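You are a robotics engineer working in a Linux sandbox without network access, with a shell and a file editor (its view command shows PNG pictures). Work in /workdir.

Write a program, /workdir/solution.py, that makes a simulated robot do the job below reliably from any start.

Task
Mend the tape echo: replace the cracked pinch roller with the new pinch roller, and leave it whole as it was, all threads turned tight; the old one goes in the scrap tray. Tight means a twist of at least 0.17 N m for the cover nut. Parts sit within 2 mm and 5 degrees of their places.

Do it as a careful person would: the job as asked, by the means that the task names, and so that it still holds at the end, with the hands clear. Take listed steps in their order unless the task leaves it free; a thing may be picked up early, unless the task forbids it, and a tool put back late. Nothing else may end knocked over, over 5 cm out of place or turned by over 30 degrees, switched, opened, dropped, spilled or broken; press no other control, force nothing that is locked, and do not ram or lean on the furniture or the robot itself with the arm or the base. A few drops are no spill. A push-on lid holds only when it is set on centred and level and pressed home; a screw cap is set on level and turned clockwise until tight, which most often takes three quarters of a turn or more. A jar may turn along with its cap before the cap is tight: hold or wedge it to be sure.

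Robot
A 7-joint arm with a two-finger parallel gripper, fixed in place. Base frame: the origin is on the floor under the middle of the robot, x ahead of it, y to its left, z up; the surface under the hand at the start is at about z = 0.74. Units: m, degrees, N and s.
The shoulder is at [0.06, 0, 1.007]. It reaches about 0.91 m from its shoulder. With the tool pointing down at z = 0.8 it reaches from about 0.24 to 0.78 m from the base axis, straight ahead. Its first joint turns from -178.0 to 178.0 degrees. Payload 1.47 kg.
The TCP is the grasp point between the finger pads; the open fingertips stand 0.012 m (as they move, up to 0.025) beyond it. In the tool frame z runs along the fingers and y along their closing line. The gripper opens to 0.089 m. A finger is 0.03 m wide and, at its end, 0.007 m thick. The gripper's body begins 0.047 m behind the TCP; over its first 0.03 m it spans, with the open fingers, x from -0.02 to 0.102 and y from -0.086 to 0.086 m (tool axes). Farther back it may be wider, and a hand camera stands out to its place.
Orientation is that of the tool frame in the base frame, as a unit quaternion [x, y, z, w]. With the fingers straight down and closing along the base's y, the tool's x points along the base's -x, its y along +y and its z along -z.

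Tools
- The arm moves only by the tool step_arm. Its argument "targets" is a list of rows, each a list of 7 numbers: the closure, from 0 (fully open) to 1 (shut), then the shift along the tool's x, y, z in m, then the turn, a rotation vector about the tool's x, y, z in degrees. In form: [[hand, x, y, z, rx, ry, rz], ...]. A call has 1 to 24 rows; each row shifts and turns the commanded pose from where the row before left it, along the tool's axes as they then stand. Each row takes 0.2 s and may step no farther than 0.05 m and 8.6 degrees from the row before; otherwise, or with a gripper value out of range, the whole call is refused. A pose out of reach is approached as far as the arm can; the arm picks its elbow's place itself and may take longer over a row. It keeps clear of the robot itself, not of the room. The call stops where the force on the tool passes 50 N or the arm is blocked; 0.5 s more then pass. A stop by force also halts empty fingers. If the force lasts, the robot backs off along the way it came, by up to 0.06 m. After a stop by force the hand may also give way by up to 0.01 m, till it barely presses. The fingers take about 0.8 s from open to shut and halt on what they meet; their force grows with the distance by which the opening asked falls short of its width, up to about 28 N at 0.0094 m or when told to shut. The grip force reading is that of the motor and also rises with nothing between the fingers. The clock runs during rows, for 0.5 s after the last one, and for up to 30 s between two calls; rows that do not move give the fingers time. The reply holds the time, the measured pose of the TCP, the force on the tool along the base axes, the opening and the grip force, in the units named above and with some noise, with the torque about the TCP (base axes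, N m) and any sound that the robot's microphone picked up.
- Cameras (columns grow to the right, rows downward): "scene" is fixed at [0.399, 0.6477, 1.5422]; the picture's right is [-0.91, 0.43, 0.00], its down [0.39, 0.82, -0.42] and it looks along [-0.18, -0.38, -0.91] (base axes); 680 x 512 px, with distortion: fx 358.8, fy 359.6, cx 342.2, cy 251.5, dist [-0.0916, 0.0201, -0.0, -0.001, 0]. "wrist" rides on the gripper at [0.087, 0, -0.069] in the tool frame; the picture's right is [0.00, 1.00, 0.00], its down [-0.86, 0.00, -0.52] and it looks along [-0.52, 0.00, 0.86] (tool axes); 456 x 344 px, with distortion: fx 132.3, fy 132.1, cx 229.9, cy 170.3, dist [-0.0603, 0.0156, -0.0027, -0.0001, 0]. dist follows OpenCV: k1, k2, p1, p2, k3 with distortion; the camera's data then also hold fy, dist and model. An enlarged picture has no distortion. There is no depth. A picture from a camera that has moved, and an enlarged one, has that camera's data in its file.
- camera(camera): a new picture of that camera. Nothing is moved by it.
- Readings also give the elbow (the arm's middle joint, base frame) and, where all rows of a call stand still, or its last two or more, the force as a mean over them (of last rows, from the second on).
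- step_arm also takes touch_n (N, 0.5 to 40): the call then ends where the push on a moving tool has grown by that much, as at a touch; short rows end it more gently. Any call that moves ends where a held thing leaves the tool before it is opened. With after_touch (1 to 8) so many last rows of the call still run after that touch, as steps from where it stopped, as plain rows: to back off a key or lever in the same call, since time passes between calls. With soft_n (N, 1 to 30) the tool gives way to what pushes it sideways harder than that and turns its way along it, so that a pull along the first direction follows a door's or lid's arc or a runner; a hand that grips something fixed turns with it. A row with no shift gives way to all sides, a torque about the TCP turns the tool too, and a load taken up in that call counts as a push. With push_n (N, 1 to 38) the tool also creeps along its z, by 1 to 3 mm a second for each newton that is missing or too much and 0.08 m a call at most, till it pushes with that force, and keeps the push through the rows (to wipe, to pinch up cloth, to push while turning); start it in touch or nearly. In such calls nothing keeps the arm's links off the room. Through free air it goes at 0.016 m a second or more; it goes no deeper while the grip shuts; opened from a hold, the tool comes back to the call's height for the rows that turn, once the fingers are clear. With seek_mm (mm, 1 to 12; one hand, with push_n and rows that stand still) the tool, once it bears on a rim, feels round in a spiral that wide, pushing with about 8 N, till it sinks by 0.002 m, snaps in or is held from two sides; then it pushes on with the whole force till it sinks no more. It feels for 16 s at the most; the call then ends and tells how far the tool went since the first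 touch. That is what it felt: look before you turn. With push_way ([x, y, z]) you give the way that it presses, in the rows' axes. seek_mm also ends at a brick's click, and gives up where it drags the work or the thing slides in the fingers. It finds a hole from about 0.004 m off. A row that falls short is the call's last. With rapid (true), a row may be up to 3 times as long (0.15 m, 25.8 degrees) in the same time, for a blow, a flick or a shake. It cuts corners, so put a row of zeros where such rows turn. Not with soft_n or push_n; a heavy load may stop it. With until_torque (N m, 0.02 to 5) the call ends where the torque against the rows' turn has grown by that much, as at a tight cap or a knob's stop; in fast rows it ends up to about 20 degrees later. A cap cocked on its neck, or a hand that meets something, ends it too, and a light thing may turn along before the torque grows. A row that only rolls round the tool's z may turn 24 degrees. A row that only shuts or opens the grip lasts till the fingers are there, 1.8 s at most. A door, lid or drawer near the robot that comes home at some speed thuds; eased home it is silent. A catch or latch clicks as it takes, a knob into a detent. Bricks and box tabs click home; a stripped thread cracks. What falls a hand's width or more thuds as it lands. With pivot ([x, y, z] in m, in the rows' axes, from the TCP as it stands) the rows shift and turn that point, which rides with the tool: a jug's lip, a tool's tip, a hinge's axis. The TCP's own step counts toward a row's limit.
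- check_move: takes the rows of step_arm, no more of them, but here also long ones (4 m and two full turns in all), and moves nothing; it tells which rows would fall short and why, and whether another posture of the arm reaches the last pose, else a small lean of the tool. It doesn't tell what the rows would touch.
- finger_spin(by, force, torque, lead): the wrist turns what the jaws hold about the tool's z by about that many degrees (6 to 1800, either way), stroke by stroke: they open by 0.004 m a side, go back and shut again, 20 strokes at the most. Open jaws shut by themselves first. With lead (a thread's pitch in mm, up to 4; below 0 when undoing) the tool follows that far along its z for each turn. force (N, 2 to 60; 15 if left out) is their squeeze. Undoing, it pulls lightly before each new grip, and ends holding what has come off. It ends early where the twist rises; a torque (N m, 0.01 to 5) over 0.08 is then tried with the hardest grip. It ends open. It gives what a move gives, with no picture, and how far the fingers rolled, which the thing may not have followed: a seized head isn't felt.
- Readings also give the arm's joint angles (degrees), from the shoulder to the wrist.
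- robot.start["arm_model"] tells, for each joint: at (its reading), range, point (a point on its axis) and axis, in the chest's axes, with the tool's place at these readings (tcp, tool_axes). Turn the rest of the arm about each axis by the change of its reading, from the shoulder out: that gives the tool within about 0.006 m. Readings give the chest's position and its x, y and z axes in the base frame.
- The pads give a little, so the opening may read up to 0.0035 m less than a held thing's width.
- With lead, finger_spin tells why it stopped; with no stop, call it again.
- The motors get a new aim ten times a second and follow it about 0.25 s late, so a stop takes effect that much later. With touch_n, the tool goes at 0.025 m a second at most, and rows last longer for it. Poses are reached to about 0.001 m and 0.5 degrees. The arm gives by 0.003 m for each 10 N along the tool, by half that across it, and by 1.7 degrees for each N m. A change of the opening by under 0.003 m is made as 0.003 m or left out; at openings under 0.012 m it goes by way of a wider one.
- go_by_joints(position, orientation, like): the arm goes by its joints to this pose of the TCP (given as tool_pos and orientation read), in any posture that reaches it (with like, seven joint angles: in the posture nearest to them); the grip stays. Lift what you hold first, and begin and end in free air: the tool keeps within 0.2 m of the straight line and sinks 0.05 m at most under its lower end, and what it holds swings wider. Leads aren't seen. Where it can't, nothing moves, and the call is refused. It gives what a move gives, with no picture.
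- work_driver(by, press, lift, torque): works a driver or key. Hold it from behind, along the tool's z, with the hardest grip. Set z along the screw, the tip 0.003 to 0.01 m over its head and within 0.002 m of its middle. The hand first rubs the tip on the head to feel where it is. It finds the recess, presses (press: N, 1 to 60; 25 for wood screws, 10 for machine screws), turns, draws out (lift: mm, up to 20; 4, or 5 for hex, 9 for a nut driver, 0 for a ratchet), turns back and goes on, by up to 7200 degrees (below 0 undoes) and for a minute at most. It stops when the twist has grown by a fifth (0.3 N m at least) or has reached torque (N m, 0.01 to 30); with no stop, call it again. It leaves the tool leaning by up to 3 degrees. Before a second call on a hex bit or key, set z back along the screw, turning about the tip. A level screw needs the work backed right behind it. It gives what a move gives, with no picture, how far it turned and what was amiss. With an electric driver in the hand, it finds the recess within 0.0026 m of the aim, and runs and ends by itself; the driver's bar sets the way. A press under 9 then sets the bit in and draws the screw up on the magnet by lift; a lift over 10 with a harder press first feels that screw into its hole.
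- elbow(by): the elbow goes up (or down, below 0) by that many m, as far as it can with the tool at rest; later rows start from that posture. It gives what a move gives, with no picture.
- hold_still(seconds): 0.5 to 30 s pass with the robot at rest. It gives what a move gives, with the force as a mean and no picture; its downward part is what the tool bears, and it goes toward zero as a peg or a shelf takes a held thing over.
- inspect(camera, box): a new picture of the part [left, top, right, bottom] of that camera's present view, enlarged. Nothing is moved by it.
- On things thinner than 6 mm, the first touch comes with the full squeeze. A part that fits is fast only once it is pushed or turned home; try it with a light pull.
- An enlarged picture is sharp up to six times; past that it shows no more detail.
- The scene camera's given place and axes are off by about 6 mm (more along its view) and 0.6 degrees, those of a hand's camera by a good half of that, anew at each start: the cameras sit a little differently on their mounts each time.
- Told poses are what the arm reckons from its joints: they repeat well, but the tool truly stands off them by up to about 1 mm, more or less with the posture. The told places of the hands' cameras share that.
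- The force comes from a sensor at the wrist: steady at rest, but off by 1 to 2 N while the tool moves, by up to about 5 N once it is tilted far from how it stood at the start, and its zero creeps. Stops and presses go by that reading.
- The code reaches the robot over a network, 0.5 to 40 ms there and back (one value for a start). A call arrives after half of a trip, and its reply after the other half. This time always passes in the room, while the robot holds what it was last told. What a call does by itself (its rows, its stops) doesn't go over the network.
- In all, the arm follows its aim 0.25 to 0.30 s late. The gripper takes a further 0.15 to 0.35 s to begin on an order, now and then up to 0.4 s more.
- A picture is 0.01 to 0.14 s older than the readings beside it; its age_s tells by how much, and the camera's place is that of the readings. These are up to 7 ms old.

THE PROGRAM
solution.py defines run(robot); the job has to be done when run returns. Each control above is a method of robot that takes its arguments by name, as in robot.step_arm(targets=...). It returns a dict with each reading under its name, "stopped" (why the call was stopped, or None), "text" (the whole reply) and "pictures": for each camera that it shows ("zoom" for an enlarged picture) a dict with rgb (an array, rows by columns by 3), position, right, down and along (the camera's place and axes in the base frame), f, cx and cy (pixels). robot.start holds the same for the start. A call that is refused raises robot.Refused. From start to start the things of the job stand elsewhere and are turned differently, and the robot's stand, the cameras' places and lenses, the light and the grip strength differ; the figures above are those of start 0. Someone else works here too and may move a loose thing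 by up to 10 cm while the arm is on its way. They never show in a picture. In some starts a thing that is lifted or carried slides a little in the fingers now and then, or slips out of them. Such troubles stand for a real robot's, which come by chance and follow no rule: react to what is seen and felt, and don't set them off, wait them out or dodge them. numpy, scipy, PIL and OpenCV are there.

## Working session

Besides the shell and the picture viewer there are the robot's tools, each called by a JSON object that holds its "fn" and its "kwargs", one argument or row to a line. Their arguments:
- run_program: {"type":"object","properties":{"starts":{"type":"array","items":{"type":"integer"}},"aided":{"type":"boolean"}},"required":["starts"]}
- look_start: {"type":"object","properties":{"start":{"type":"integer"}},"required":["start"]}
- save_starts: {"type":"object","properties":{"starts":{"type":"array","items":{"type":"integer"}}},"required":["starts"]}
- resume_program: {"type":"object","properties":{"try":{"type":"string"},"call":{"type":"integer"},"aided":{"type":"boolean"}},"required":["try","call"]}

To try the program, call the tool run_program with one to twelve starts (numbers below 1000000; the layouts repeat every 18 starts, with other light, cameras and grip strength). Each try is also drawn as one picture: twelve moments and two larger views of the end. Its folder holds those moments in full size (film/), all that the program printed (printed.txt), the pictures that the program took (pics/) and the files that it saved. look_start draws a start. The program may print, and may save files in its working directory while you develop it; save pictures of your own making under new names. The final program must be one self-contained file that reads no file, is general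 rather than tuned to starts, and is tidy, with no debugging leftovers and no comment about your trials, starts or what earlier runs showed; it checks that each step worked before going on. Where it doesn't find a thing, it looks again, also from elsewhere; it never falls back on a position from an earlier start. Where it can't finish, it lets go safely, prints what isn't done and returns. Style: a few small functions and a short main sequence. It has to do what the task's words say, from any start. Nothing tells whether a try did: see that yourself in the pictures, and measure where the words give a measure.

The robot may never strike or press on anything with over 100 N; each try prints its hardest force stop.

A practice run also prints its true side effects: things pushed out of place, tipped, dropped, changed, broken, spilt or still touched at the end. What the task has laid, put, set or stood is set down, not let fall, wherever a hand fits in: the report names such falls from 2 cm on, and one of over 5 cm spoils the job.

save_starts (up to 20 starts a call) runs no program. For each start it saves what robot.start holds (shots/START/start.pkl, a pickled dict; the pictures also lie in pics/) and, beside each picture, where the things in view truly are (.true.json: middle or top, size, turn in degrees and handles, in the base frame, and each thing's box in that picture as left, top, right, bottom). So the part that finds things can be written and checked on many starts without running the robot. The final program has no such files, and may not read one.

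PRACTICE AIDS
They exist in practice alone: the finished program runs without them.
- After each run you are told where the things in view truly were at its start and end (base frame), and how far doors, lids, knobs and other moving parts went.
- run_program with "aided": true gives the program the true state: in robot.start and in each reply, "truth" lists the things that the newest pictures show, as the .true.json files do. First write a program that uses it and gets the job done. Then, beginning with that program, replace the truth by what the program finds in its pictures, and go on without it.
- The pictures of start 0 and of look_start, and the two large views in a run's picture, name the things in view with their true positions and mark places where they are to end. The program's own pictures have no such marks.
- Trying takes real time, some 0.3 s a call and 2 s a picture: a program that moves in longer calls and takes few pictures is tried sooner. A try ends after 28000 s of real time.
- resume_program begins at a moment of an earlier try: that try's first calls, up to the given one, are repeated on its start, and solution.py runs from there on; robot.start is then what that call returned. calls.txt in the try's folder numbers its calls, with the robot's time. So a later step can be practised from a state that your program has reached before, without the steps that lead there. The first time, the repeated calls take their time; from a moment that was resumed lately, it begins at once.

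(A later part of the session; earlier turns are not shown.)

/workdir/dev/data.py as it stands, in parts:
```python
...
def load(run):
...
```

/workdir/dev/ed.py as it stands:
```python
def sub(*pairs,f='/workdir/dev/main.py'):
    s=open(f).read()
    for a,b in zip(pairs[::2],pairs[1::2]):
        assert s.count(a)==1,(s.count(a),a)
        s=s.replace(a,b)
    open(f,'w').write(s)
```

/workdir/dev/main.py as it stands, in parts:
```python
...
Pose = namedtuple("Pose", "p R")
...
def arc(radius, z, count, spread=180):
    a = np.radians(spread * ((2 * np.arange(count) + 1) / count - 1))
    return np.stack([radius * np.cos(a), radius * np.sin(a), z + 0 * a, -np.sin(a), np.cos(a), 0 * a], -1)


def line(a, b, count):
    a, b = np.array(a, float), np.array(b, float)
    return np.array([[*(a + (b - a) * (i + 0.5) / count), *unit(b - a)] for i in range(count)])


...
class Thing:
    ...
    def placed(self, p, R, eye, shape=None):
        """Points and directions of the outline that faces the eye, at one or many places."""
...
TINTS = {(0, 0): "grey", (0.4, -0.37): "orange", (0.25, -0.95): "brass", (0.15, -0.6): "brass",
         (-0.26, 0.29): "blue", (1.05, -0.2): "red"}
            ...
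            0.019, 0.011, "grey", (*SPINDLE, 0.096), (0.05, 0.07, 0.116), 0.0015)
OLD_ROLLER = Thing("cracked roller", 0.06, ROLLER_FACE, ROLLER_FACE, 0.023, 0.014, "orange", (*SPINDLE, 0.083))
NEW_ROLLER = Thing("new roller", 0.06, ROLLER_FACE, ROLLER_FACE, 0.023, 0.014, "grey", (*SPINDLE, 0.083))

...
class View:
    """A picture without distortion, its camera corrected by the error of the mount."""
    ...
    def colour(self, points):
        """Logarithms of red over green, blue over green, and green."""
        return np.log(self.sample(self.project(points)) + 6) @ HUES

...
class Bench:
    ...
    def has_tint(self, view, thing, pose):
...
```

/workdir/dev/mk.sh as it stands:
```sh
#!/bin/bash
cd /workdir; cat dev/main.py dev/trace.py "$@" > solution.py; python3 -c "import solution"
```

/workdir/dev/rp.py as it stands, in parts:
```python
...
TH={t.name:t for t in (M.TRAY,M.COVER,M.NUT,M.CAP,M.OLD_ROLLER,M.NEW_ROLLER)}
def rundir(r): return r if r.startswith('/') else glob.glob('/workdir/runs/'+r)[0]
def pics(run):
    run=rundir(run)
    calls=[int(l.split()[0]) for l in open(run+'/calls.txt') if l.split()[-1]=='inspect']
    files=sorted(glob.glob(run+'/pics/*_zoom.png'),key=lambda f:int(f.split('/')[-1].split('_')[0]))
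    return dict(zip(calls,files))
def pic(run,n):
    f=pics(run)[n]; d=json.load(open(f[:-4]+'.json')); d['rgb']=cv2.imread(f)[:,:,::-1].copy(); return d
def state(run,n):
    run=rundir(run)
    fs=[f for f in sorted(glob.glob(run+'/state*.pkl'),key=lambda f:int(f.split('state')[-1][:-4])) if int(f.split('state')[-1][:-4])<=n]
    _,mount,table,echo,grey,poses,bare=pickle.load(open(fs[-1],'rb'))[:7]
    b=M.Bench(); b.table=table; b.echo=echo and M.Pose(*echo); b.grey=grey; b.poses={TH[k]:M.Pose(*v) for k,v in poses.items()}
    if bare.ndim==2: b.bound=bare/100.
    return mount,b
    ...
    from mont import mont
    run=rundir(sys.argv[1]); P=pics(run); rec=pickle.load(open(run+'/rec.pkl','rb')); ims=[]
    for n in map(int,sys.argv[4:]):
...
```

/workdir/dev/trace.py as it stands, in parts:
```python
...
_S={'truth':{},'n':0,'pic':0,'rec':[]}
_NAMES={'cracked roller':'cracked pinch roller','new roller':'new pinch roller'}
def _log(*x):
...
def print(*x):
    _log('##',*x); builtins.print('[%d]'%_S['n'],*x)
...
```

```bash
cd /workdir; sed -n 1,60p runs/017_start1/log.txt | cut -c1-200
```

```text
===== 0 get_bearings t 0.0
   3 go_by_joints {} t 5.5 [0.2735, -0.2721, 1.0994] F [-0.4, -0.1, 0.4] w 0.0888 gf 0.1    [-51.0, -25.1, -0.8, 119.4, -0.1, 85.8, 0.2]
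   #8 tape echo q 0.69 [ 0.4229 -0.056   0.7368] slant 0 yaw -105.8  
   #15 tape echo q 0.68 [ 0.423  -0.0559  0.7363] slant 0 yaw -105.7  
===== 15 calibrate t 21.6
   #18 cover nut q 0.87 [ 0.4235 -0.0561  0.854 ] slant 0 yaw -75.6 err [-0.5  5.9 -1. ] tilt 0 
   #20 cover nut q 0.65 [ 0.4296 -0.0594  0.8521] slant 0 yaw -41.2 err [ 5.6  2.6 -2.9] tilt 0 
   #22 cover nut q 0.75 [ 0.4223 -0.0555  0.8525] slant 0 yaw 54.5 err [-1.7  6.5 -2.5] tilt 0 
   #24 cover nut q 0.75 [ 0.4177 -0.0629  0.8517] slant 0 yaw 116.4 err [-6.3 -0.9 -3.3] tilt 0 
   #26 cover nut q 0.77 [ 0.4226 -0.0562  0.8521] slant 0 yaw -27.5 err [-1.4  5.8 -2.9] tilt 0 
   30 step_arm {'touch_n': 2.5} t 50.8 [0.4246, -0.0622, 0.8869] F [-0.6, 0.2, 0.9] w 0.0 gf 22.9 stopped in row 14: touch   
  30 touch_top 0.8626 vs 0.8620
  mount [ 0.0055 -0.0008 -0.0054  0.1619 -0.0697 -0.045 ] table 0.7406 echo [ 0.4241 -0.0621  0.7406]
===== 32 find scrap tray t 54.4
   #36 scrap tray q 0.86 [0.3912 0.1545 0.7406] slant 0 yaw 98.2 err [  1.2  -0.5 -12.4] tilt 0 
      merit 0.63 doubt 0.00
   #37 scrap tray q 0.41 [ 0.5997 -0.3492  0.7406] slant 0 yaw -179.7 err [ 209.7 -504.2  -12.4] tilt 0 
      no
   #40 scrap tray q 0.93 [0.3908 0.1555 0.7406] slant 0 yaw 98.6 err [  0.8   0.5 -12.4] tilt 0 
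      merit 0.72 doubt 0.00
   #42 scrap tray q 0.89 [0.3896 0.1592 0.7406] slant 0 yaw 98.2 err [ -0.4   4.2 -12.4] tilt 0 
      no
  42 pin_down scrap tray None
   #46 scrap tray q 0.75 [ 0.5869 -0.3526  0.7406] slant 0 yaw 87.3 err [ 196.9 -507.6  -12.4] tilt 0 
      merit 0.53 doubt 0.00
   #47 scrap tray q 0.88 [0.3909 0.1552 0.7405] slant 0 yaw 98.5 err [  0.9   0.2 -12.5] tilt 0 
      merit 0.63 doubt 0.00
   #50 scrap tray q 0.93 [0.3908 0.1553 0.7405] slant 0 yaw 98.3 err [  0.8   0.3 -12.5] tilt 0 
      merit 0.72 doubt 0.00
   #52 scrap tray q 0.86 [0.3898 0.1592 0.7405] slant 0 yaw 98.2 err [ -0.2   4.2 -12.5] tilt 0 
      no
  52 pin_down scrap tray None
   #54 scrap tray q 0.27 [ 0.5808 -0.3452  0.7406] slant 0 yaw 168.6 err [ 190.8 -500.2  -12.4] tilt 0 
      no
  54 pin_down scrap tray None
   #58 scrap tray q 0.57 [0.3984 0.1316 0.7406] slant 0 yaw -171.7 err [  8.4 -23.4 -12.4] tilt 0 
      merit 0.36 doubt 0.00
   #59 scrap tray q 0.28 [ 0.6004 -0.3293  0.7406] slant 0 yaw -14.8 err [ 210.4 -484.3  -12.4] tilt 0 
      no
   #61 scrap tray q 0.43 [0.3915 0.1501 0.7406] slant 0 yaw 103.8 err [  1.5  -4.9 -12.4] tilt 0 
      no
  61 pin_down scrap tray None
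   #65 scrap tray q 0.62 [0.3904 0.1502 0.7406] slant 0 yaw 98.7 err [  0.4  -4.8 -12.4] tilt 0 
      merit 0.43 doubt 0.00
   #67 scrap tray q 0.91 [0.3908 0.1547 0.7406] slant 0 yaw 98.2 err [  0.8  -0.3 -12.4] tilt 0 
      merit 0.70 doubt 0.00
   #69 scrap tray q 0.89 [0.3899 0.1589 0.7406] slant 0 yaw 98.4 err [ -0.1   3.9 -12.4] tilt 0 
      no
  69 pin_down scrap tray None
   #73 scrap tray q 0.91 [0.3906 0.1549 0.7405] slant 0 yaw 98.6 err [  0.6  -0.1 -12.5] tilt 0 
      merit 0.68 doubt 0.00
   #74 scrap tray q 0.23 [ 0.5847 -0.3163  0.7406] slant 0 yaw 108.3 err [ 194.7 -471.3  -12.4] tilt 0 
      no
   #77 scrap tray q 0.93 [0.391  0.1552 0.7405] slant 0 yaw 98.3 err [  1.    0.2 -12.5] tilt 0 
      merit 0.73 doubt 0.00
   #79 scrap tray q 0.87 [0.39   0.159  0.7405] slant 0 yaw 98.2 err [ -0.    4.  -12.5] tilt 0 
      no
  79 pin_down scrap tray None
## Setback: the scrap tray is not to be seen
   #84 scrap tray q 0.77 [0.391  0.1569 0.7406] slant 0 yaw 98.6 err [  1.    1.9 -12.4] tilt 0 
```

```bash
cd /workdir/dev; python3 rp.py 017_start1 3 456 36 40 42 46 54 61; sed -n 10,45p ../runs/017_start8/log.txt | cut -c1-160
```

```text
   #27 cover nut q 0.71 [0.55   0.0258 0.8517] slant 0 yaw -13.9 err [-6.   1.8 -3.3] tilt 0 
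   31 step_arm {'touch_n': 2.5} t 53.1 [0.5568, 0.0234, 0.8863] F [-0.2, -0.1, 0.6] w 0.0 gf 22.7 stopped in row 15: touch   
  31 touch_top 0.8620 vs 0.8620
  mount [ 0.0026 -0.0036 -0.0074 -0.0337  0.0539 -0.0713] table 0.7400 echo [0.5565 0.0238 0.74  ]
===== 33 find scrap tray t 56.7
   #37 scrap tray q 0.88 [0.6662 0.228  0.7399] slant 0 yaw 95.1 err [  0.2  -1.  -13.1] tilt 0 
      merit 0.61 doubt 0.00
   #38 scrap tray q 0.47 [ 0.7499 -0.3431  0.74  ] slant 0 yaw 0.4 err [  83.9 -572.1  -13. ] tilt 0 
      merit 0.19 doubt 0.00
   #41 scrap tray q 0.93 [0.6673 0.228  0.7399] slant 0 yaw 95.0 err [  1.3  -1.  -13.1] tilt 0 
      merit 0.69 doubt 0.00
   #43 scrap tray q 0.79 [0.666  0.2314 0.7399] slant 0 yaw 95.3 err [ -0.    2.4 -13.1] tilt 0 
      no
  43 pin_down scrap tray None
   #47 scrap tray q 0.91 [0.6665 0.2305 0.7399] slant 0 yaw 95.1 err [  0.5   1.5 -13.1] tilt 0 
      merit 0.72 doubt 0.00
   #49 scrap tray q 0.93 [0.6671 0.2281 0.7399] slant 0 yaw 95.4 err [  1.1  -0.9 -13.1] tilt 0 
      merit 0.68 doubt 0.00
   #51 scrap tray q 0.78 [0.666  0.2316 0.7399] slant 0 yaw 94.9 err [  0.    2.6 -13.1] tilt 0 
      no
  51 pin_down scrap tray None
   #55 scrap tray q 0.94 [0.6663 0.2297 0.7399] slant 0 yaw 95.2 err [  0.3   0.7 -13.1] tilt 0 
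      merit 0.75 doubt 0.00
   #57 scrap tray q 0.93 [0.6671 0.2281 0.7399] slant 0 yaw 95.1 err [  1.1  -0.9 -13.1] tilt 0 
      merit 0.69 doubt 0.00
   #59 scrap tray q 0.80 [0.6659 0.2313 0.7399] slant 0 yaw 94.9 err [ -0.1   2.3 -13.1] tilt 0 
      no
  59 pin_down scrap tray None
   #63 scrap tray q 0.74 [0.6653 0.2261 0.74  ] slant 0 yaw 95.1 err [ -0.7  -2.9 -13. ] tilt 0 
      merit 0.53 doubt 0.00
   #65 scrap tray q 0.95 [0.6672 0.2277 0.74  ] slant 0 yaw 95.0 err [  1.2  -1.3 -13. ] tilt 0 
      merit 0.72 doubt 0.00
   #67 scrap tray q 0.81 [0.666  0.2315 0.74  ] slant 0 yaw 94.9 err [ -0.    2.5 -13. ] tilt 0 
      no
  67 pin_down scrap tray None
   #71 scrap tray q 0.36 [0.6389 0.209  0.74  ] slant 0 yaw 93.2 err [-27.1 -20.  -13. ] tilt 0 
```

View /workdir/dev/a.png

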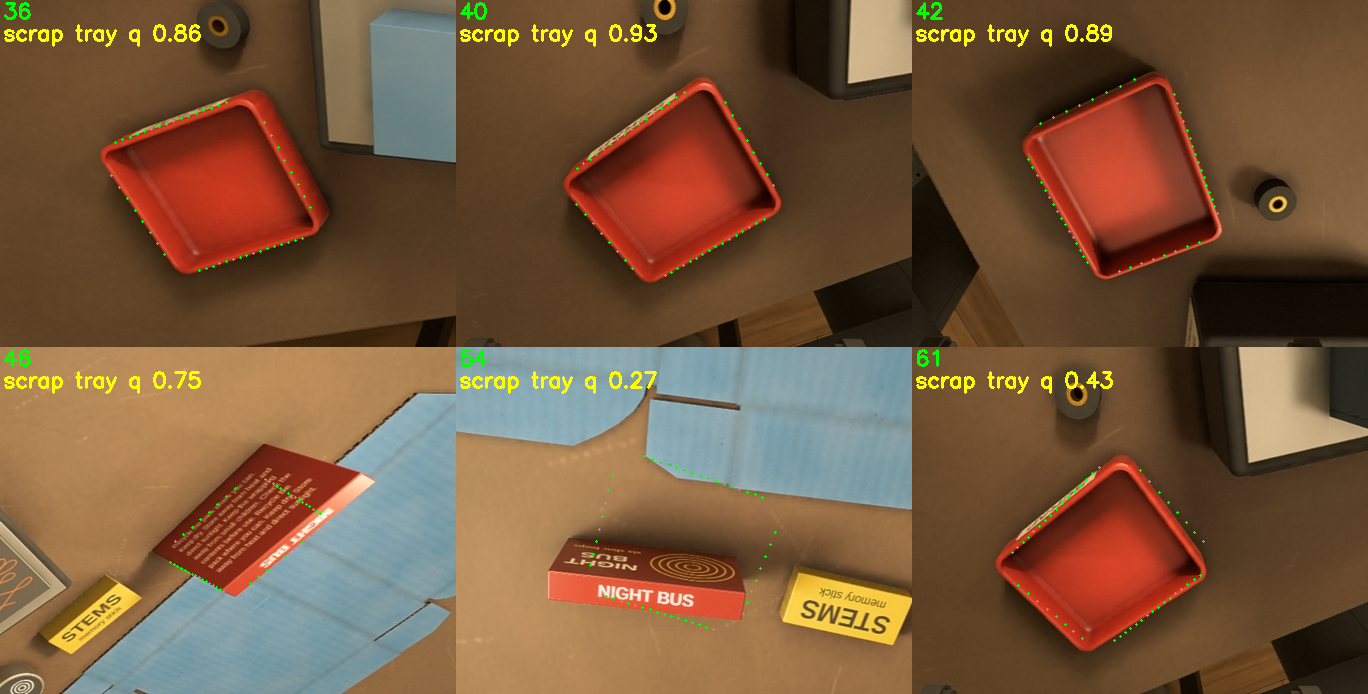

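```bash
cd /workdir/dev; cat > tints.py <<'E'
from rp import *
from main import *
import sys,collections
NAMES={'cracked roller':'cracked pinch roller','new roller':'new pinch roller'}
out=collections.defaultdict(list)
for run in sys.argv[1:]:
  for rd in sorted(glob.glob('/workdir/runs/'+run)):
    rec=pickle.load(open(rd+'/rec.pkl','rb')); P=pics(rd)
    for r in rec:
        if r[1] not in TH or r[4]<0.5 or r[0] not in P: continue
        t=r[9].get(NAMES.get(r[1],r[1])); th=TH[r[1]]
        if not t or np.linalg.norm((r[2]-t['centre'])[:2])>0.006: continue
        mount,b=state(rd,r[0])
        if b.grey is None: continue
        v=View(pic(rd,r[0]),mount); v.eye,v.axes=r[5],r[6]; pose=Pose(r[2],r[3])
        if th.round: patch = np.vstack([arc(0.37 * th.width, 0.45 * th.height, 16), arc(th.width / 2, 0, 6, 60)])
        else: patch = th.top * [0.7, 0.7, 1, 1, 1, 1]
        c=np.median(v.colour(th.placed(*pose, v.eye, patch)[0]), 0); out[r[1]].append((*(c[:2]-b.grey),c[2],b.has_tint(v,th,pose)))
im=np.full((700,900,3),255,'u1'); cols=[(255,0,0),(0,150,0),(0,0,255),(0,150,200),(150,0,150),(0,0,0)]
f=lambda x,y:(int(250+400*x),int(200-400*y))
cv2.line(im,f(-1,0),f(2,0),(200,200,200)); cv2.line(im,f(0,-2),f(0,2),(200,200,200))
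for i,(k,v) in enumerate(out.items()):
    v=np.array(v); print(k,len(v),'rejected',int((v[:,3]==0).sum()),'min',v.min(0)[:3],'med',np.median(v,0)[:3],'max',v.max(0)[:3])
    for x in v: cv2.circle(im,f(*x[:2]),3 if x[3] else 6,cols[i],-1)
    cv2.putText(im,k,(700,20+20*i),0,0.6,cols[i],2)
for t in TINTS: cv2.drawMarker(im,f(*t),(0,0,0))
cv2.imwrite('a.png',im)
E
python3 tints.py '015*' '017*'
```

```text
cover nut 54 rejected 0 min [ 0.1188 -1.3568  4.0745] med [ 0.2548 -0.9863  4.7452] max [ 0.3316 -0.6136  5.1739]
head cover 12 rejected 0 min [-0.2826  0.2467  4.8239] med [-0.2742  0.255   4.9441] max [-0.2655  0.2612  5.0196]
roller cap 16 rejected 0 min [-0.0919 -0.2716  4.1585] med [-0.0089 -0.0672  5.357 ] max [0.0752 0.0734 5.5133]
cracked roller 8 rejected 0 min [ 0.2357 -0.473   3.6993] med [ 0.3928 -0.398   4.5402] max [ 0.4218 -0.2427  4.6435]
scrap tray 206 rejected 68 min [ 0.6031 -0.2845  3.7661] med [ 0.8698 -0.1659  4.0286] max [ 1.1    -0.0577  4.4144]
new roller 14 rejected 0 min [ 0.0102 -0.1174  2.7063] med [ 0.0269 -0.0629  4.0525] max [ 0.0988 -0.0367  4.1936]
```

View /workdir/dev/a.png

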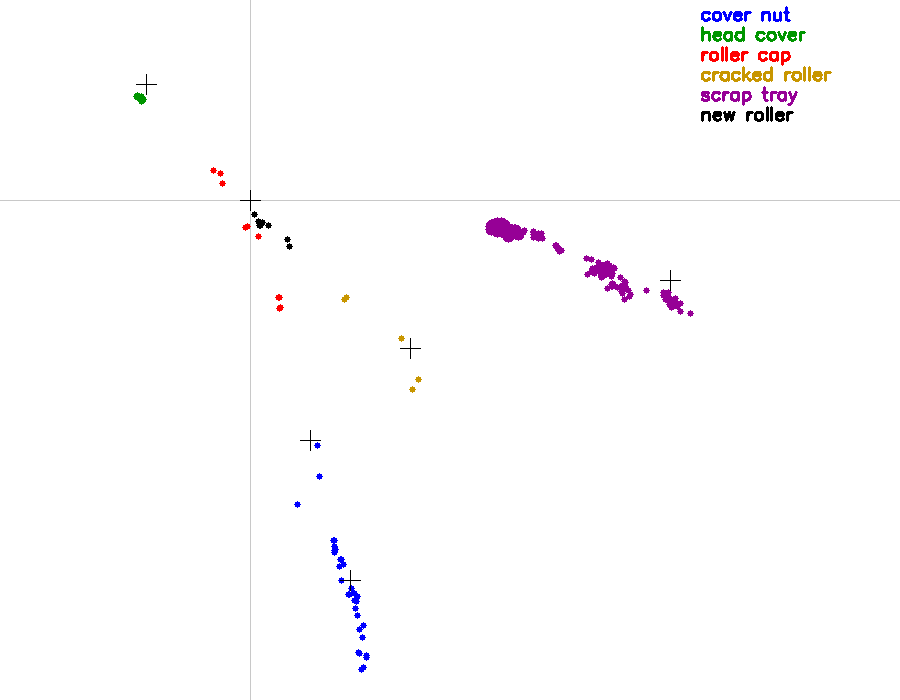

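```bash
cd /workdir/dev; python3 - <<'E'
from ed import sub
sub('''TINTS = {(0, 0): "grey", (0.4, -0.37): "orange", (0.25, -0.95): "brass", (0.15, -0.6): "brass",
         (-0.26, 0.29): "blue", (1.05, -0.2): "red"}''',
'''TINTS = {"black": ((-0.15, -0.25), (0.17, 0.15)), "steel": ((-0.2, -0.4), (0.2, 0.2)),     # least and most
         "orange": ((0.17, -0.65), (0.6, -0.12)), "brass": ((0, -2), (0.45, -0.42)),        # red and blue
         "blue": ((-0.6, 0.08), (-0.1, 0.6)), "red": ((0.4, -0.5), (1.8, 0.1))}''',
'''        return thing.tint == TINTS[min(TINTS, key=lambda known: np.linalg.norm(tint - known))]''',
'''        return (np.clip(tint, *TINTS[thing.tint]) == tint).all()''',
'0.019, 0.011, "grey"','0.019, 0.011, "steel"','0.023, 0.014, "grey"','0.023, 0.014, "black"',
'if miss.sum() > 0.002 ** 2 or','if miss.sum() > (thing.span / 30) ** 2 or')
E
./mk.sh
```

```text
(no output)
```

{"fn": "run_program", "kwargs": {
  "starts": [1,8],
  "aided": true
}}

```text
start 1: the program ran to its end; ended at 971 s after 422 calls; force stops 0; side effects: none; picture: runs/018_start1/film.png
truly, at the start (base frame, m): tape echo middle [0.458, -0.072, 0.8], turned -106.0 degrees; new pinch roller middle [0.475, 0.119, 0.747], turned -58.0 degrees; head cover middle [0.424, -0.062, 0.827], turned -106.0 degrees; cover nut middle [0.424, -0.062, 0.855], turned -106.0 degrees; scrap tray top [0.39, 0.155, 0.744], turned 99.0 degrees; tape echo mix knob middle [0.349, -0.129, 0.778], turned to 135.0 degrees (shut 0.0, open 270.0); badge tin middle [0.37, -0.315, 0.749], turned -78.0 degrees; tape echo repeat knob middle [0.36, -0.088, 0.778], turned to 135.0 degrees (shut 0.0, open 270.0); blue card box left front ear middle [0.382, -0.401, 0.741],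 turned to -0.0 degrees (shut 90.0, open 0.0); memory stick pack middle [0.47, -0.315, 0.748], turned -6.0 degrees; tape echo time knob middle [0.372, -0.048, 0.778], turned to 135.0 degrees (shut 0.0, open 270.0); blue card box left side middle [0.483, -0.401, 0.741], turned to 0.0 degrees (shut 90.0, open 0.0); blue card box inner wall middle [0.333, -0.52, 0.741], turned to 0.0 degrees (shut 90.0, open 0.0); blue card box wall top middle [0.358, -0.52, 0.741], turned to -0.0 degrees (shut 90.0, open 0.0); blue card box front wall middle [0.384, -0.52, 0.741], turned to -0.0 degrees (shut 90.0, open 0.0); cased cassette middle [0.6, -0.329, 0.775], turned 0.0 degrees
truly, at the end (base frame, m): tape echo middle [0.458, -0.072, 0.8], turned -106.0 degrees; head cover middle [0.423, -0.062, 0.827], turned -106.0 degrees; cover nut middle [0.424, -0.062, 0.855], turned -161.0 degrees; cracked pinch roller middle [0.391, 0.156, 0.751], turned -110.0 degrees; scrap tray top [0.39, 0.155, 0.744], turned 99.0 degrees; tape echo time knob middle [0.372, -0.048, 0.778], turned to 135.0 degrees (shut 0.0, open 270.0); tape echo repeat knob middle [0.36, -0.088, 0.778], turned to 135.0 degrees (shut 0.0, open 270.0); tape echo mix knob middle [0.349, -0.129, 0.778], turned to 135.0 degrees (shut 0.0, open 270.0); scrap tray middle [0.39, 0.155, 0.753], turned 99.0 degrees; memory stick pack middle [0.47, -0.315, 0.748], turned -6.0 degrees; badge tin middle [0.37, -0.315, 0.749], turned -78.0 degrees; cased cassette middle [0.6, -0.329, 0.775], turned 0.0 degrees; blue card box left front ear middle [0.382, -0.401, 0.741], turned to -0.0 degrees (shut 90.0, open 0.0); tape echo leaflet middle [0.765, 0.123, 0.873], turned -102.0 degrees; blue card box left side middle [0.483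, -0.401, 0.741], turned to 0.0 degrees (shut 90.0, open 0.0); blue card box left back ear middle [0.582, -0.401, 0.741], turned to 0.0 degrees (shut 90.0, open 0.0)
truly, parts that move: tape echo mix knob turns from 0 (shut) to 270 (open) degrees: 135 at the start, 135 to 135 on the way, 135 at the end; tape echo repeat knob turns from 0 (shut) to 270 (open) degrees: 135 at the start, 135 to 135 on the way, 135 at the end; blue card box left front ear turns from 90 (shut) to 0 (open) degrees: -0 at the start, -0 to -0 on the way, -0 at the end; tape echo time knob turns from 0 (shut) to 270 (open) degrees: 135 at the start, 135 to 135 on the way, 135 at the end; blue card box left side turns from 90 (shut) to 0 (open) degrees: 0 at the start, 0 to 0 on the way, 0 at the end; blue card box inner wall turns from 90 (shut) to 0 (open) degrees: 0 at the start, 0 to 0 on the way, 0 at the end; blue card box wall top turns from 90 (shut) to 0 (open) degrees: -0 at the start, -0 to -0 on the way, -0 at the end; blue card box front wall turns from 90 (shut) to 0 (open) degrees: -0 at the start, -0 to -0 on the way, -0 at the end
[76] Setback: the scrap tray is not to be seen
[126] Setback: the scrap tray is not to be seen
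[264] Setback: the cracked roller does not lie as it did
[422] The tape echo is mended.

start 8: the program ran to its end; ended at 750 s after 426 calls; force stops 0; side effects: none; picture: runs/018_start8/film.png
truly, at the start (base frame, m): tape echo middle [0.592, 0.024, 0.8], turned -91.0 degrees; new pinch roller middle [0.821, 0.042, 0.747], turned 98.0 degrees; head cover middle [0.556, 0.024, 0.827], turned -91.0 degrees; cover nut middle [0.556, 0.024, 0.855], turned -91.0 degrees; scrap tray top [0.666, 0.229, 0.744], turned 95.0 degrees; tape echo mix knob middle [0.502, -0.059, 0.778], turned to 135.0 degrees (shut 0.0, open 270.0); tape echo repeat knob middle [0.502, -0.017, 0.778], turned to 135.0 degrees (shut 0.0, open 270.0); tape echo time knob middle [0.502, 0.025, 0.778], turned to 135.0 degrees (shut 0.0, open 270.0); badge tin middle [0.52, -0.315, 0.749], turned -78.0 degrees
truly, at the end (base frame, m): tape echo middle [0.59, 0.023, 0.8], turned -90.0 degrees; new pinch roller middle [0.821, 0.042, 0.747], turned 98.0 degrees; head cover middle [0.625, 0.025, 0.835], turned -89.0 degrees; roller cap middle [0.627, -0.026, 0.861], turned -89.0 degrees; cracked pinch roller middle [0.549, -0.027, 0.823], turned -90.0 degrees; scrap tray top [0.666, 0.229, 0.744], turned 95.0 degrees; tape echo time knob middle [0.501, 0.023, 0.778], turned to 135.0 degrees (shut 0.0, open 270.0); tape echo repeat knob middle [0.501, -0.019, 0.778], turned to 135.0 degrees (shut 0.0, open 270.0); tape echo mix knob middle [0.501, -0.061, 0.778], turned to 135.0 degrees (shut 0.0, open 270.0); scrap tray middle [0.666, 0.229, 0.753], turned 95.0 degrees; tape echo leaflet middle [0.976, -0.039, 0.873], turned -84.0 degrees; badge tin middle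 [0.52, -0.315, 0.749], turned -78.0 degrees; memory stick pack middle [0.62, -0.315, 0.748], turned -6.0 degrees
truly, parts that move: tape echo mix knob turns from 0 (shut) to 270 (open) degrees: 135 at the start, 135 to 135 on the way, 135 at the end; tape echo repeat knob turns from 0 (shut) to 270 (open) degrees: 135 at the start, 135 to 135 on the way, 135 at the end; tape echo time knob turns from 0 (shut) to 270 (open) degrees: 135 at the start, 135 to 135 on the way, 135 at the end; blue card box left side turns from 90 (shut) to 0 (open) degrees: 0 at the start, 0 to 0 on the way, 0 at the end; blue card box left front ear turns from 90 (shut) to 0 (open) degrees: -0 at the start, -0 to -0 on the way, -0 at the end; blue card box left back ear turns from 90 (shut) to 0 (open) degrees: 0 at the start, 0 to 0 on the way, 0 at the end; blue card box back wall turns from 90 (shut) to 0 (open) degrees: -0 at the start, -0 to -0 on the way, -0 at the end; blue card box front wall turns from 90 (shut) to 0 (open) degrees: -0 at the start, -0 to -0 on the way, -0 at the end
[79] Setback: the scrap tray is not to be seen
[180] Setback: the head cover has left the fingers
[235] Setback: the roller cap is not seen where it was set
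[326] Setback: the roller cap does not lie as it did
[341] Setback: the roller cap does not lie as it did
[355] Setback: the roller cap does not lie as it did
[373] Setback: the fingers missed the roller cap
[388] Setback: the roller cap does not lie as it did
[402] Setback: the roller cap does not lie as it did
[424] Setback: the roller cap has left the fingers
[426] Not done: pull the roller cap off; put the cracked roller in the scrap tray; fit the new roller; press the roller cap on; put the head cover back; screw the cover nut tight
```

```bash
cd /workdir; sed -n 14,400p runs/018_start1/log.txt | cut -c1-190 | grep -v "scrap tray q" | grep -v "      no" | head -170
```

```text
===== 32 find scrap tray t 54.8
      merit 0.59 doubt 0.00
      merit 0.51 doubt 0.00
      merit 0.68 doubt 0.00
  42 pin_down scrap tray None
      merit 0.30 doubt 0.00
      merit 0.70 doubt 0.00
      merit 0.70 doubt 0.00
      merit 0.67 doubt 0.00
  52 pin_down scrap tray None
  54 pin_down scrap tray None
      merit 0.43 doubt 0.00
      merit 0.71 doubt 0.00
      merit 0.68 doubt 0.00
  66 pin_down scrap tray None
      merit 0.69 doubt 0.00
      merit 0.69 doubt 0.00
      merit 0.66 doubt 0.00
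  76 pin_down scrap tray None
## Setback: the scrap tray is not to be seen
      merit 0.51 doubt 0.00
      merit 0.69 doubt 0.00
      merit 0.66 doubt 0.00
  87 pin_down scrap tray None
      merit 0.54 doubt 0.00
      merit 0.51 doubt 0.00
  94 pin_down scrap tray None
      merit 0.71 doubt 0.00
      merit 0.68 doubt 0.00
  98 pin_down scrap tray None
      merit 0.32 doubt 0.00
      merit 0.71 doubt 0.00
      merit 0.67 doubt 0.00
  107 pin_down scrap tray None
      merit 0.45 doubt 0.00
      merit 0.71 doubt 0.00
      merit 0.68 doubt 0.00
  116 pin_down scrap tray None
      merit 0.69 doubt 0.00
      merit 0.72 doubt 0.00
      merit 0.63 doubt 0.00
  126 pin_down scrap tray None
## Setback: the scrap tray is not to be seen
      merit 0.59 doubt 0.00
      merit 0.70 doubt 0.00
      merit 0.64 doubt 0.00
  137 pin_down scrap tray None
      merit 0.54 doubt 0.00
      merit 0.65 doubt 0.00
      merit 0.72 doubt 0.00
      merit 0.66 doubt 0.00
  147 pin_down scrap tray None
  149 pin_down scrap tray None
      merit 0.32 doubt 0.00
      merit 0.60 doubt 0.00
      merit 0.70 doubt 0.00
  158 pin_down scrap tray None
      merit 0.41 doubt 0.00
      merit 0.70 doubt 0.00
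      merit 0.64 doubt 0.00
  167 pin_down scrap tray [0.3898 0.1552 0.7407] err [ -0.2   0.2 -12.3] tilt 0
===== 167 find new roller t 278.4
   #177 new roller q 0.88 [0.4754 0.1183 0.7477] slant 0 yaw -136.2 err [ 0.4 -0.7  0.7] tilt 0 
      merit 0.53 doubt 0.00
   #178 new roller q 0.67 [ 0.375  -0.3172  0.7477] slant 0 yaw 81.1 err [-100.  -436.2    0.7] tilt 0 
      merit 0.16 doubt 0.00
   #179 new roller q 0.50 [ 0.6609 -0.0427  0.7522] slant 85 yaw 87.5 err [ 185.9 -161.7    5.2] tilt 0 
      merit 0.36 doubt 0.00
   #180 new roller q 0.60 [ 0.6645 -0.0645  0.7522] slant 85 yaw 78.6 err [ 189.5 -183.5    5.2] tilt 0 
   #183 new roller q 0.86 [0.4752 0.1181 0.7488] slant 0 yaw 60.4 err [ 0.2 -0.9  1.8] tilt 0 
      merit 0.59 doubt 0.00
   #185 new roller q 0.92 [0.4754 0.1199 0.7483] slant 0 yaw 34.7 err [0.4 0.9 1.3] tilt 0 
      merit 0.61 doubt 0.00
  186 pin_down new roller [0.4746 0.1189 0.7477] err [-0.4 -0.1  0.7] tilt 0
===== 186 lay_aside cover nut t 297.3
   #188 tape echo q 0.67 [ 0.4242 -0.0624  0.7408] slant 0 yaw -105.8  
   #189 cover nut q 0.69 [ 0.4242 -0.0624  0.8558] slant 0 yaw -9.0 err [ 0.2 -0.4  0.8] tilt 0 
   #193 cover nut q 0.69 [ 0.4243 -0.0622  0.8558] slant 0 yaw -12.3 err [ 0.3 -0.2  0.8] tilt 0 
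   196 finger_spin {'by': -1800, 'lead': -1.0, 'torque': 0.6} t 376.2 [0.4239, -0.0628, 0.878] F [0.5, -0.2, 0.1] w 0.036 gf 0.1   -890.0 [11.3, -13.0, -21.3, 145.7, -5.7, 46.1, -159.7]
   197 finger_spin {'by': -1800, 'lead': -1.0, 'torque': 0.6} t 451.6 [0.4244, -0.0628, 0.8802] F [-0.3, -0.1, 0.3] w 0.0368 gf 0.1   -900.0 [12.7, -12.8, -22.4, 144.9, -6.4, 47.4, -159.4]
   198 finger_spin {'by': -1800, 'lead': -1.0, 'torque': 0.6} t 496.1 [0.424, -0.0629, 0.8863] F [-0.1, -0.1, -0.4] w 0.0239 gf 27.7 it has come off its thread and is still held  -540.0 [12.
   #200 cover nut q 0.63 [ 0.4238 -0.0633  0.8778] slant 0 yaw 171.2 err [ 0.8 -0.3  0.8] tilt 0 hold [-0.5 -0.3 19.8] tilt 0.4 kept 0.60 slid 0.63
  202 best_stance cover nut at [ 0.501  -0.0477  0.8217] rel 4 lean 0 x -0.000 [1, 1, 0, 0, 0, 0]
   #204 cover nut q 0.72 [ 0.501  -0.0479  0.8343] slant 1 yaw 159.9 err [0.  0.1 0.3] tilt 1 hold [-0.5 -0.3 19.8] tilt -0.3 kept 0.67 slid 0.72
   206 step_arm {'touch_n': 2.5} t 508.7 [0.5019, -0.0483, 0.8413] F [0.0, -0.4, 0.3] w 0.0239 gf 28.1 stopped in row 8: touch   
   #209 cover nut q 0.64 [ 0.5019 -0.0487  0.8217] slant 0 yaw 16.7 err [ 0.9 -0.7  0.7] tilt 0 
===== 209 lay_aside head cover t 511.9
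   #212 tape echo q 0.58 [ 0.4234 -0.0621  0.7407] slant 0 yaw -105.9  
   #213 head cover q 0.82 [ 0.423  -0.0618  0.8281] slant 1 yaw -106.3 err [-1.   0.2  1.1] tilt 0 
   #218 head cover q 0.92 [ 0.4239 -0.0624  0.8277] slant 1 yaw -105.9 err [-0.1 -0.4  0.7] tilt 0 
   #223 head cover q 0.69 [ 0.4232 -0.062   0.8388] slant 0 yaw 74.0 err [0.2 0.  0.8] tilt 0 hold [ 0.4 -0.3 20.2] tilt -0.1 kept 0.67 slid 0.69
   #226 head cover q 0.69 [ 0.4911 -0.0818  0.8661] slant 0 yaw 74.0 err [0.1 0.2 1.1] tilt 1 hold [ 0.3 -0.3 20.3] tilt -0.1 kept 0.68 slid 0.69
   228 step_arm {'touch_n': 2.5} t 539.6 [0.4908, -0.0818, 0.8565] F [-0.2, 0.1, 1.0] w 0.056 gf 27.4 stopped in row 8: touch   
   #231 head cover q 0.80 [ 0.4908 -0.0812  0.8368] slant 1 yaw 73.7 err [0.8 0.8 1.8] tilt 0 
===== 231 lay_aside roller cap t 542.6
   #234 tape echo q 0.69 [ 0.4246 -0.0628  0.7408] slant 0 yaw -106.0  
   #235 roller cap q 0.77 [ 0.4043 -0.1092  0.8367] slant 0 yaw 103.2 err [ 0.3 -0.2  0.7] tilt 0 
   #239 roller cap q 0.78 [ 0.4044 -0.109   0.8368] slant 0 yaw -169.7 err [ 0.4 -0.   0.8] tilt 0 
   243 step_arm {'soft_n': 2} t 560.5 [0.4062, -0.1092, 0.8698] F [-0.3, 0.2, 0.1] w 0.0188 gf 28.0  pop  
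   #244 roller cap q 0.73 [ 0.4066 -0.1091  0.849 ] slant 1 yaw -27.8 err [ 0.6 -0.1  2. ] tilt 1 hold [ 0.9 -0.2 20.8] tilt -0.7 kept 0.68 slid 0.73
  246 best_stance roller cap at [ 0.4781 -0.1302  0.8622] rel 3 lean -1 x 0.001 [0, 0, 0, 0, 0, 0]
   #249 roller cap q 0.74 [ 0.4776 -0.1301  0.8743] slant 0 yaw 59.8 err [ 0.6 -0.1  1.3] tilt 1 hold [ 0.8 -0.2 20.9] tilt -1.0 kept 0.70 slid 0.74
   251 step_arm {'touch_n': 2.5} t 567.4 [0.4776, -0.1303, 0.8838] F [0.0, 0.0, 0.5] w 0.0188 gf 27.5 stopped in row 7: touch   
   #254 roller cap q 0.66 [ 0.4773 -0.1302  0.8622] slant 0 yaw 145.7 err [-0.7 -0.2  1.2] tilt 0 
===== 254 scrap cracked roller t 570.5
   #258 tape echo q 0.79 [ 0.4249 -0.0628  0.7408] slant 0 yaw -106.0  
   #259 cracked roller q 0.75 [ 0.4048 -0.1094  0.8238] slant 0 yaw 73.5 err [ 0.8 -0.4  0.8] tilt 0 
   #264 cracked roller q 0.37 [ 0.4057 -0.1094  0.8283] slant 90 yaw 163.5 err [ 1.7 -0.4  5.3] tilt 0 
## Setback: the cracked roller does not lie as it did
   #270 tape echo q 0.79 [ 0.4249 -0.0626  0.7408] slant 0 yaw -105.9  
   #271 cracked roller q 0.76 [ 0.4049 -0.1093  0.8239] slant 0 yaw 102.8 err [ 0.9 -0.3  0.9] tilt 0 
   #276 cracked roller q 0.74 [ 0.4049 -0.1092  0.8239] slant 0 yaw 98.1 err [ 0.9 -0.2  0.9] tilt 0 
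   #281 cracked roller q 0.76 [ 0.4046 -0.1092  0.8355] slant 0 yaw -112.8 err [ 0.6 -0.2  0.5] tilt 0 hold [-0.2 -0.3 19.7] tilt -0.1 kept 0.76 slid 0.75
  283 best_stance cracked roller at [0.3915 0.1557 0.7517] rel 45 lean -0 x -0.000 [3, 0, 0, 0, 0, 0]
   #286 cracked roller q 0.84 [0.3905 0.1559 0.7858] slant 0 yaw -73.9 err [0.5 0.9 0.8] tilt 0 hold [-0.3 -0.3 19.7] tilt 0.1 kept 0.84 slid 0.84
   288 step_arm {'touch_n': 2.5} t 616.7 [0.3929, 0.1548, 0.7713] F [0.2, -0.3, 0.3] w 0.0228 gf 28.1 stopped in row 8: touch   
   #293 cracked roller q 0.90 [0.3916 0.1561 0.7517] slant 0 yaw -2.0 err [0.6 0.1 0.7] tilt 0 
===== 294 put_back new roller t 624.4
   #296 new roller q 0.87 [0.4755 0.1189 0.7477] slant 0 yaw 94.3 err [ 0.5 -0.1  0.7] tilt 0 
  298 best_stance new roller at [0.4755 0.1189 0.7477] rel -64 lean 0 x 0.000 [7, 1, 0, 0, 0, 0]
   #302 new roller q 0.92 [0.4753 0.119  0.7478] slant 0 yaw 59.8 err [0.3 0.  0.8] tilt 0 
   #307 new roller q 0.79 [0.4745 0.1181 0.7587] slant 0 yaw 104.8 err [0.5 0.1 0.7] tilt 1 hold [-1.1 -0.3 20.8] tilt 0.6 kept 0.66 slid 0.79
   #310 tape echo q 0.67 [ 0.424  -0.0624  0.7406] slant 0 yaw -106.0  
   #311 new roller q 0.79 [ 0.4048 -0.1086  0.8657] slant 1 yaw 5.3 err [-0.2  0.4  0.7] tilt 0 hold [-1.1 -0.2 20.8] tilt 0.6 kept 0.79 slid 0.79
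   317 step_arm {'touch_n': 2.5} t 655.2 [0.4053, -0.1097, 0.8444] F [0.2, -0.3, 0.9] w 0.0228 gf 27.6 stopped in row 15: touch   
   #321 new roller q 0.70 [ 0.4047 -0.1089  0.8238] slant 0 yaw 38.2 err [0.7 0.1 0.8] tilt 0 
===== 321 press_on roller cap t 660.0
   #323 tape echo q 0.44 [ 0.4249 -0.0626  0.7407] slant 0 yaw -105.9  
   #326 tape echo q 0.97 [ 0.4246 -0.0625  0.7407] slant 0 yaw -105.8  
   #329 roller cap q 0.65 [ 0.4776 -0.1301  0.8622] slant 0 yaw 149.3 err [-0.4 -0.1  1.2] tilt 0 
  331 best_stance roller cap at [ 0.4776 -0.1301  0.8622] rel 3 lean 0 x 0.000 [0, 0, 0, 0, 0, 0]
   #336 roller cap q 0.66 [ 0.4777 -0.13    0.8622] slant 0 yaw 149.4 err [-0.3 -0.   1.2] tilt 0 
   #341 roller cap q 0.70 [ 0.4772 -0.1293  0.8739] slant 0 yaw 134.0 err [0.2 0.7 0.9] tilt 0 hold [-0.5 -0.3 21.5] tilt -0.2 kept 0.70 slid 0.70
   #343 tape echo q 0.62 [ 0.4217 -0.0618  0.7406] slant 0 yaw -104.8  
   #344 roller cap q 0.70 [ 0.4052 -0.1088  0.8638] slant 0 yaw -82.9 err [0.2 0.2 0.8] tilt 0 hold [-0.4 -0.3 21.5] tilt -0.2 kept 0.70 slid 0.70
   347 step_arm {'touch_n': 2.5} t 694.2 [0.4041, -0.1089, 0.8618] F [0.3, -0.3, -0.1] w 0.0188 gf 28.3 stopped in row 15: touch   
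   352 step_arm {'touch_n': 2.5} t 701.9 [0.4041, -0.1089, 0.8676] F [0.0, -0.1, 0.6] w 0.0 gf 22.4 stopped in row 10: touch   
  352 touch_top 0.8433 vs 0.8437
   353 step_arm {'push_n': 14, 'soft_n': 2} t 704.1 [0.4044, -0.1087, 0.8671] F [-1.7, -0.4, 14.7] w 0.0 gf 21.4    
   354 step_arm {'push_n': 20, 'soft_n': 2} t 706.4 [0.404, -0.1084, 0.8661] F [-1.8, 0.9, 20.0] w 0.0 gf 22.2  snap  
   #359 roller cap q 0.76 [ 0.4046 -0.1087  0.8367] slant 0 yaw 145.9 err [0.6 0.3 0.7] tilt 0 
===== 359 put_back head cover t 713.0
   #361 tape echo q 0.70 [ 0.4239 -0.0615  0.7407] slant 0 yaw -105.7  
   #362 head cover q 0.67 [ 0.4918 -0.081   0.8377] slant 1 yaw 74.0 err [1.8 1.  2.7] tilt 0 
   #366 head cover q 0.86 [ 0.4902 -0.0818  0.8359] slant 0 yaw 74.2 err [0.2 0.2 0.9] tilt 0 
   #371 head cover q 0.70 [ 0.4907 -0.0802  0.848 ] slant 0 yaw 74.5 err [0.7 0.8 1. ] tilt 1 hold [ 1.3 -0.3 19.9] tilt 0.0 kept 0.68 slid 0.70
   #374 head cover q 0.69 [ 0.4241 -0.0593  0.895 ] slant 0 yaw 74.5 err [0.1 1.7 1. ] tilt 1 hold [ 1.9 -0.3 20. ] tilt 0.1 kept 0.68 slid 0.69
   378 step_arm {'touch_n': 2.5} t 740.3 [0.4238, -0.0634, 0.848] F [0.0, 0.3, 0.0] w 0.056 gf 28.4 stopped in row 15: touch   
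   #382 head cover q 0.76 [ 0.4237 -0.0622  0.8285] slant 1 yaw -105.7 err [-0.3  0.8  1.5] tilt 0 
===== 382 screw_on cover nut t 745.1
   #384 tape echo q 0.65 [ 0.4245 -0.063   0.7407] slant 0 yaw -105.8  
   #385 cover nut q 0.75 [ 0.5024 -0.0485  0.8218] slant 0 yaw -36.3 err [ 1.4 -0.5  0.8] tilt 0 
  387 best_stance cover nut at [ 0.5024 -0.0485  0.8218] rel 4 lean 0 x 0.000 [1, 1, 0, 0, 0, 0]
   #392 cover nut q 0.65 [ 0.5019 -0.0484  0.8218] slant 0 yaw 21.6 err [ 0.9 -0.4  0.8] tilt 0 
   #397 cover nut q 0.69 [ 0.5021 -0.048   0.8342] slant 0 yaw 106.7 err [ 0.1 -0.   1.2] tilt 1 hold [ 0.6 -0.3 19.2] tilt -0.2 kept 0.60 slid 0.69
   #399 tape echo q 0.63 [ 0.4241 -0.0628  0.7409] slant 0 yaw -105.9  
   #400 cover nut q 0.73 [ 0.4242 -0.0632  0.8682] slant 1 yaw 176.7 err [ 0.2 -0.2  0.2] tilt 1 hold [ 0.3 -0.3 19.3] tilt -1.0 kept 0.70 slid 0.73
   408 step_arm {'touch_n': 2.5} t 777.0 [0.4238, -0.0625, 0.8869] F [0.0, 0.2, -0.1] w 0.0239 gf 27.5 stopped in row 12: touch   
   409 step_arm {'push_n': 6, 'seek_mm': 3} t 783.8 [0.4232, -0.0622, 0.8803] F [0.0, 0.7, 0.6] w 0.0239 gf 27.8 stopped in row 4: it sank and bears again, or is held from t   
   410 step_arm {'touch_n': 2.5} t 784.8 [0.4232, -0.0622, 0.8803] F [0.1, 0.5, 0.7] w 0.0239 gf 28.1 stopped in row 2: touch   
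   411 finger_spin {'by': 1080, 'lead': 1.0, 'torque': 0.28} t 847.8 [0.4235, -0.0625, 0.8767] F [-0.4, -0.2, 0.1] w 0.0356 gf 0.0   1050.0 [-21.9, -11.4, 12.0, 144.7, 3.2, 47.3, 154.0]
   412 finger_spin {'by': 1080, 'lead': 1.0, 'torque': 0.28} t 909.0 [0.4249, -0.0622, 0.8743] F [0.0, -0.1, 0.3] w 0.0356 gf 0.0   900.0 [-20.0, -10.8, 9.9, 144.7, 3.7, 46.8, 153.7]
   413 finger_spin {'by': 1080, 'lead': 1.0, 'torque': 0.28} t 944.9 [0.4246, -0.0633, 0.8738] F [-0.2, 0.0, -0.2] w 0.036 gf 0.1 the twist at the wrist rose to the torque asked for  297.0 [
   414 finger_spin {'by': 1080, 'lead': 1.0, 'torque': 0.28} t 957.1 [0.4249, -0.0637, 0.8738] F [-0.4, -0.1, 0.3] w 0.0344 gf 0.2 the twist at the wrist rose to the torque asked for  1.0 [-
   419 step_arm {'touch_n': 2.5} t 965.4 [0.4243, -0.0631, 0.8869] F [-0.2, 0.0, 1.1] w 0.0 gf 21.4 stopped in row 12: touch   
  419 touch_top 0.8626 vs 0.8657
===== 420 stand_clear t 967.4
## The tape echo is mended.
```

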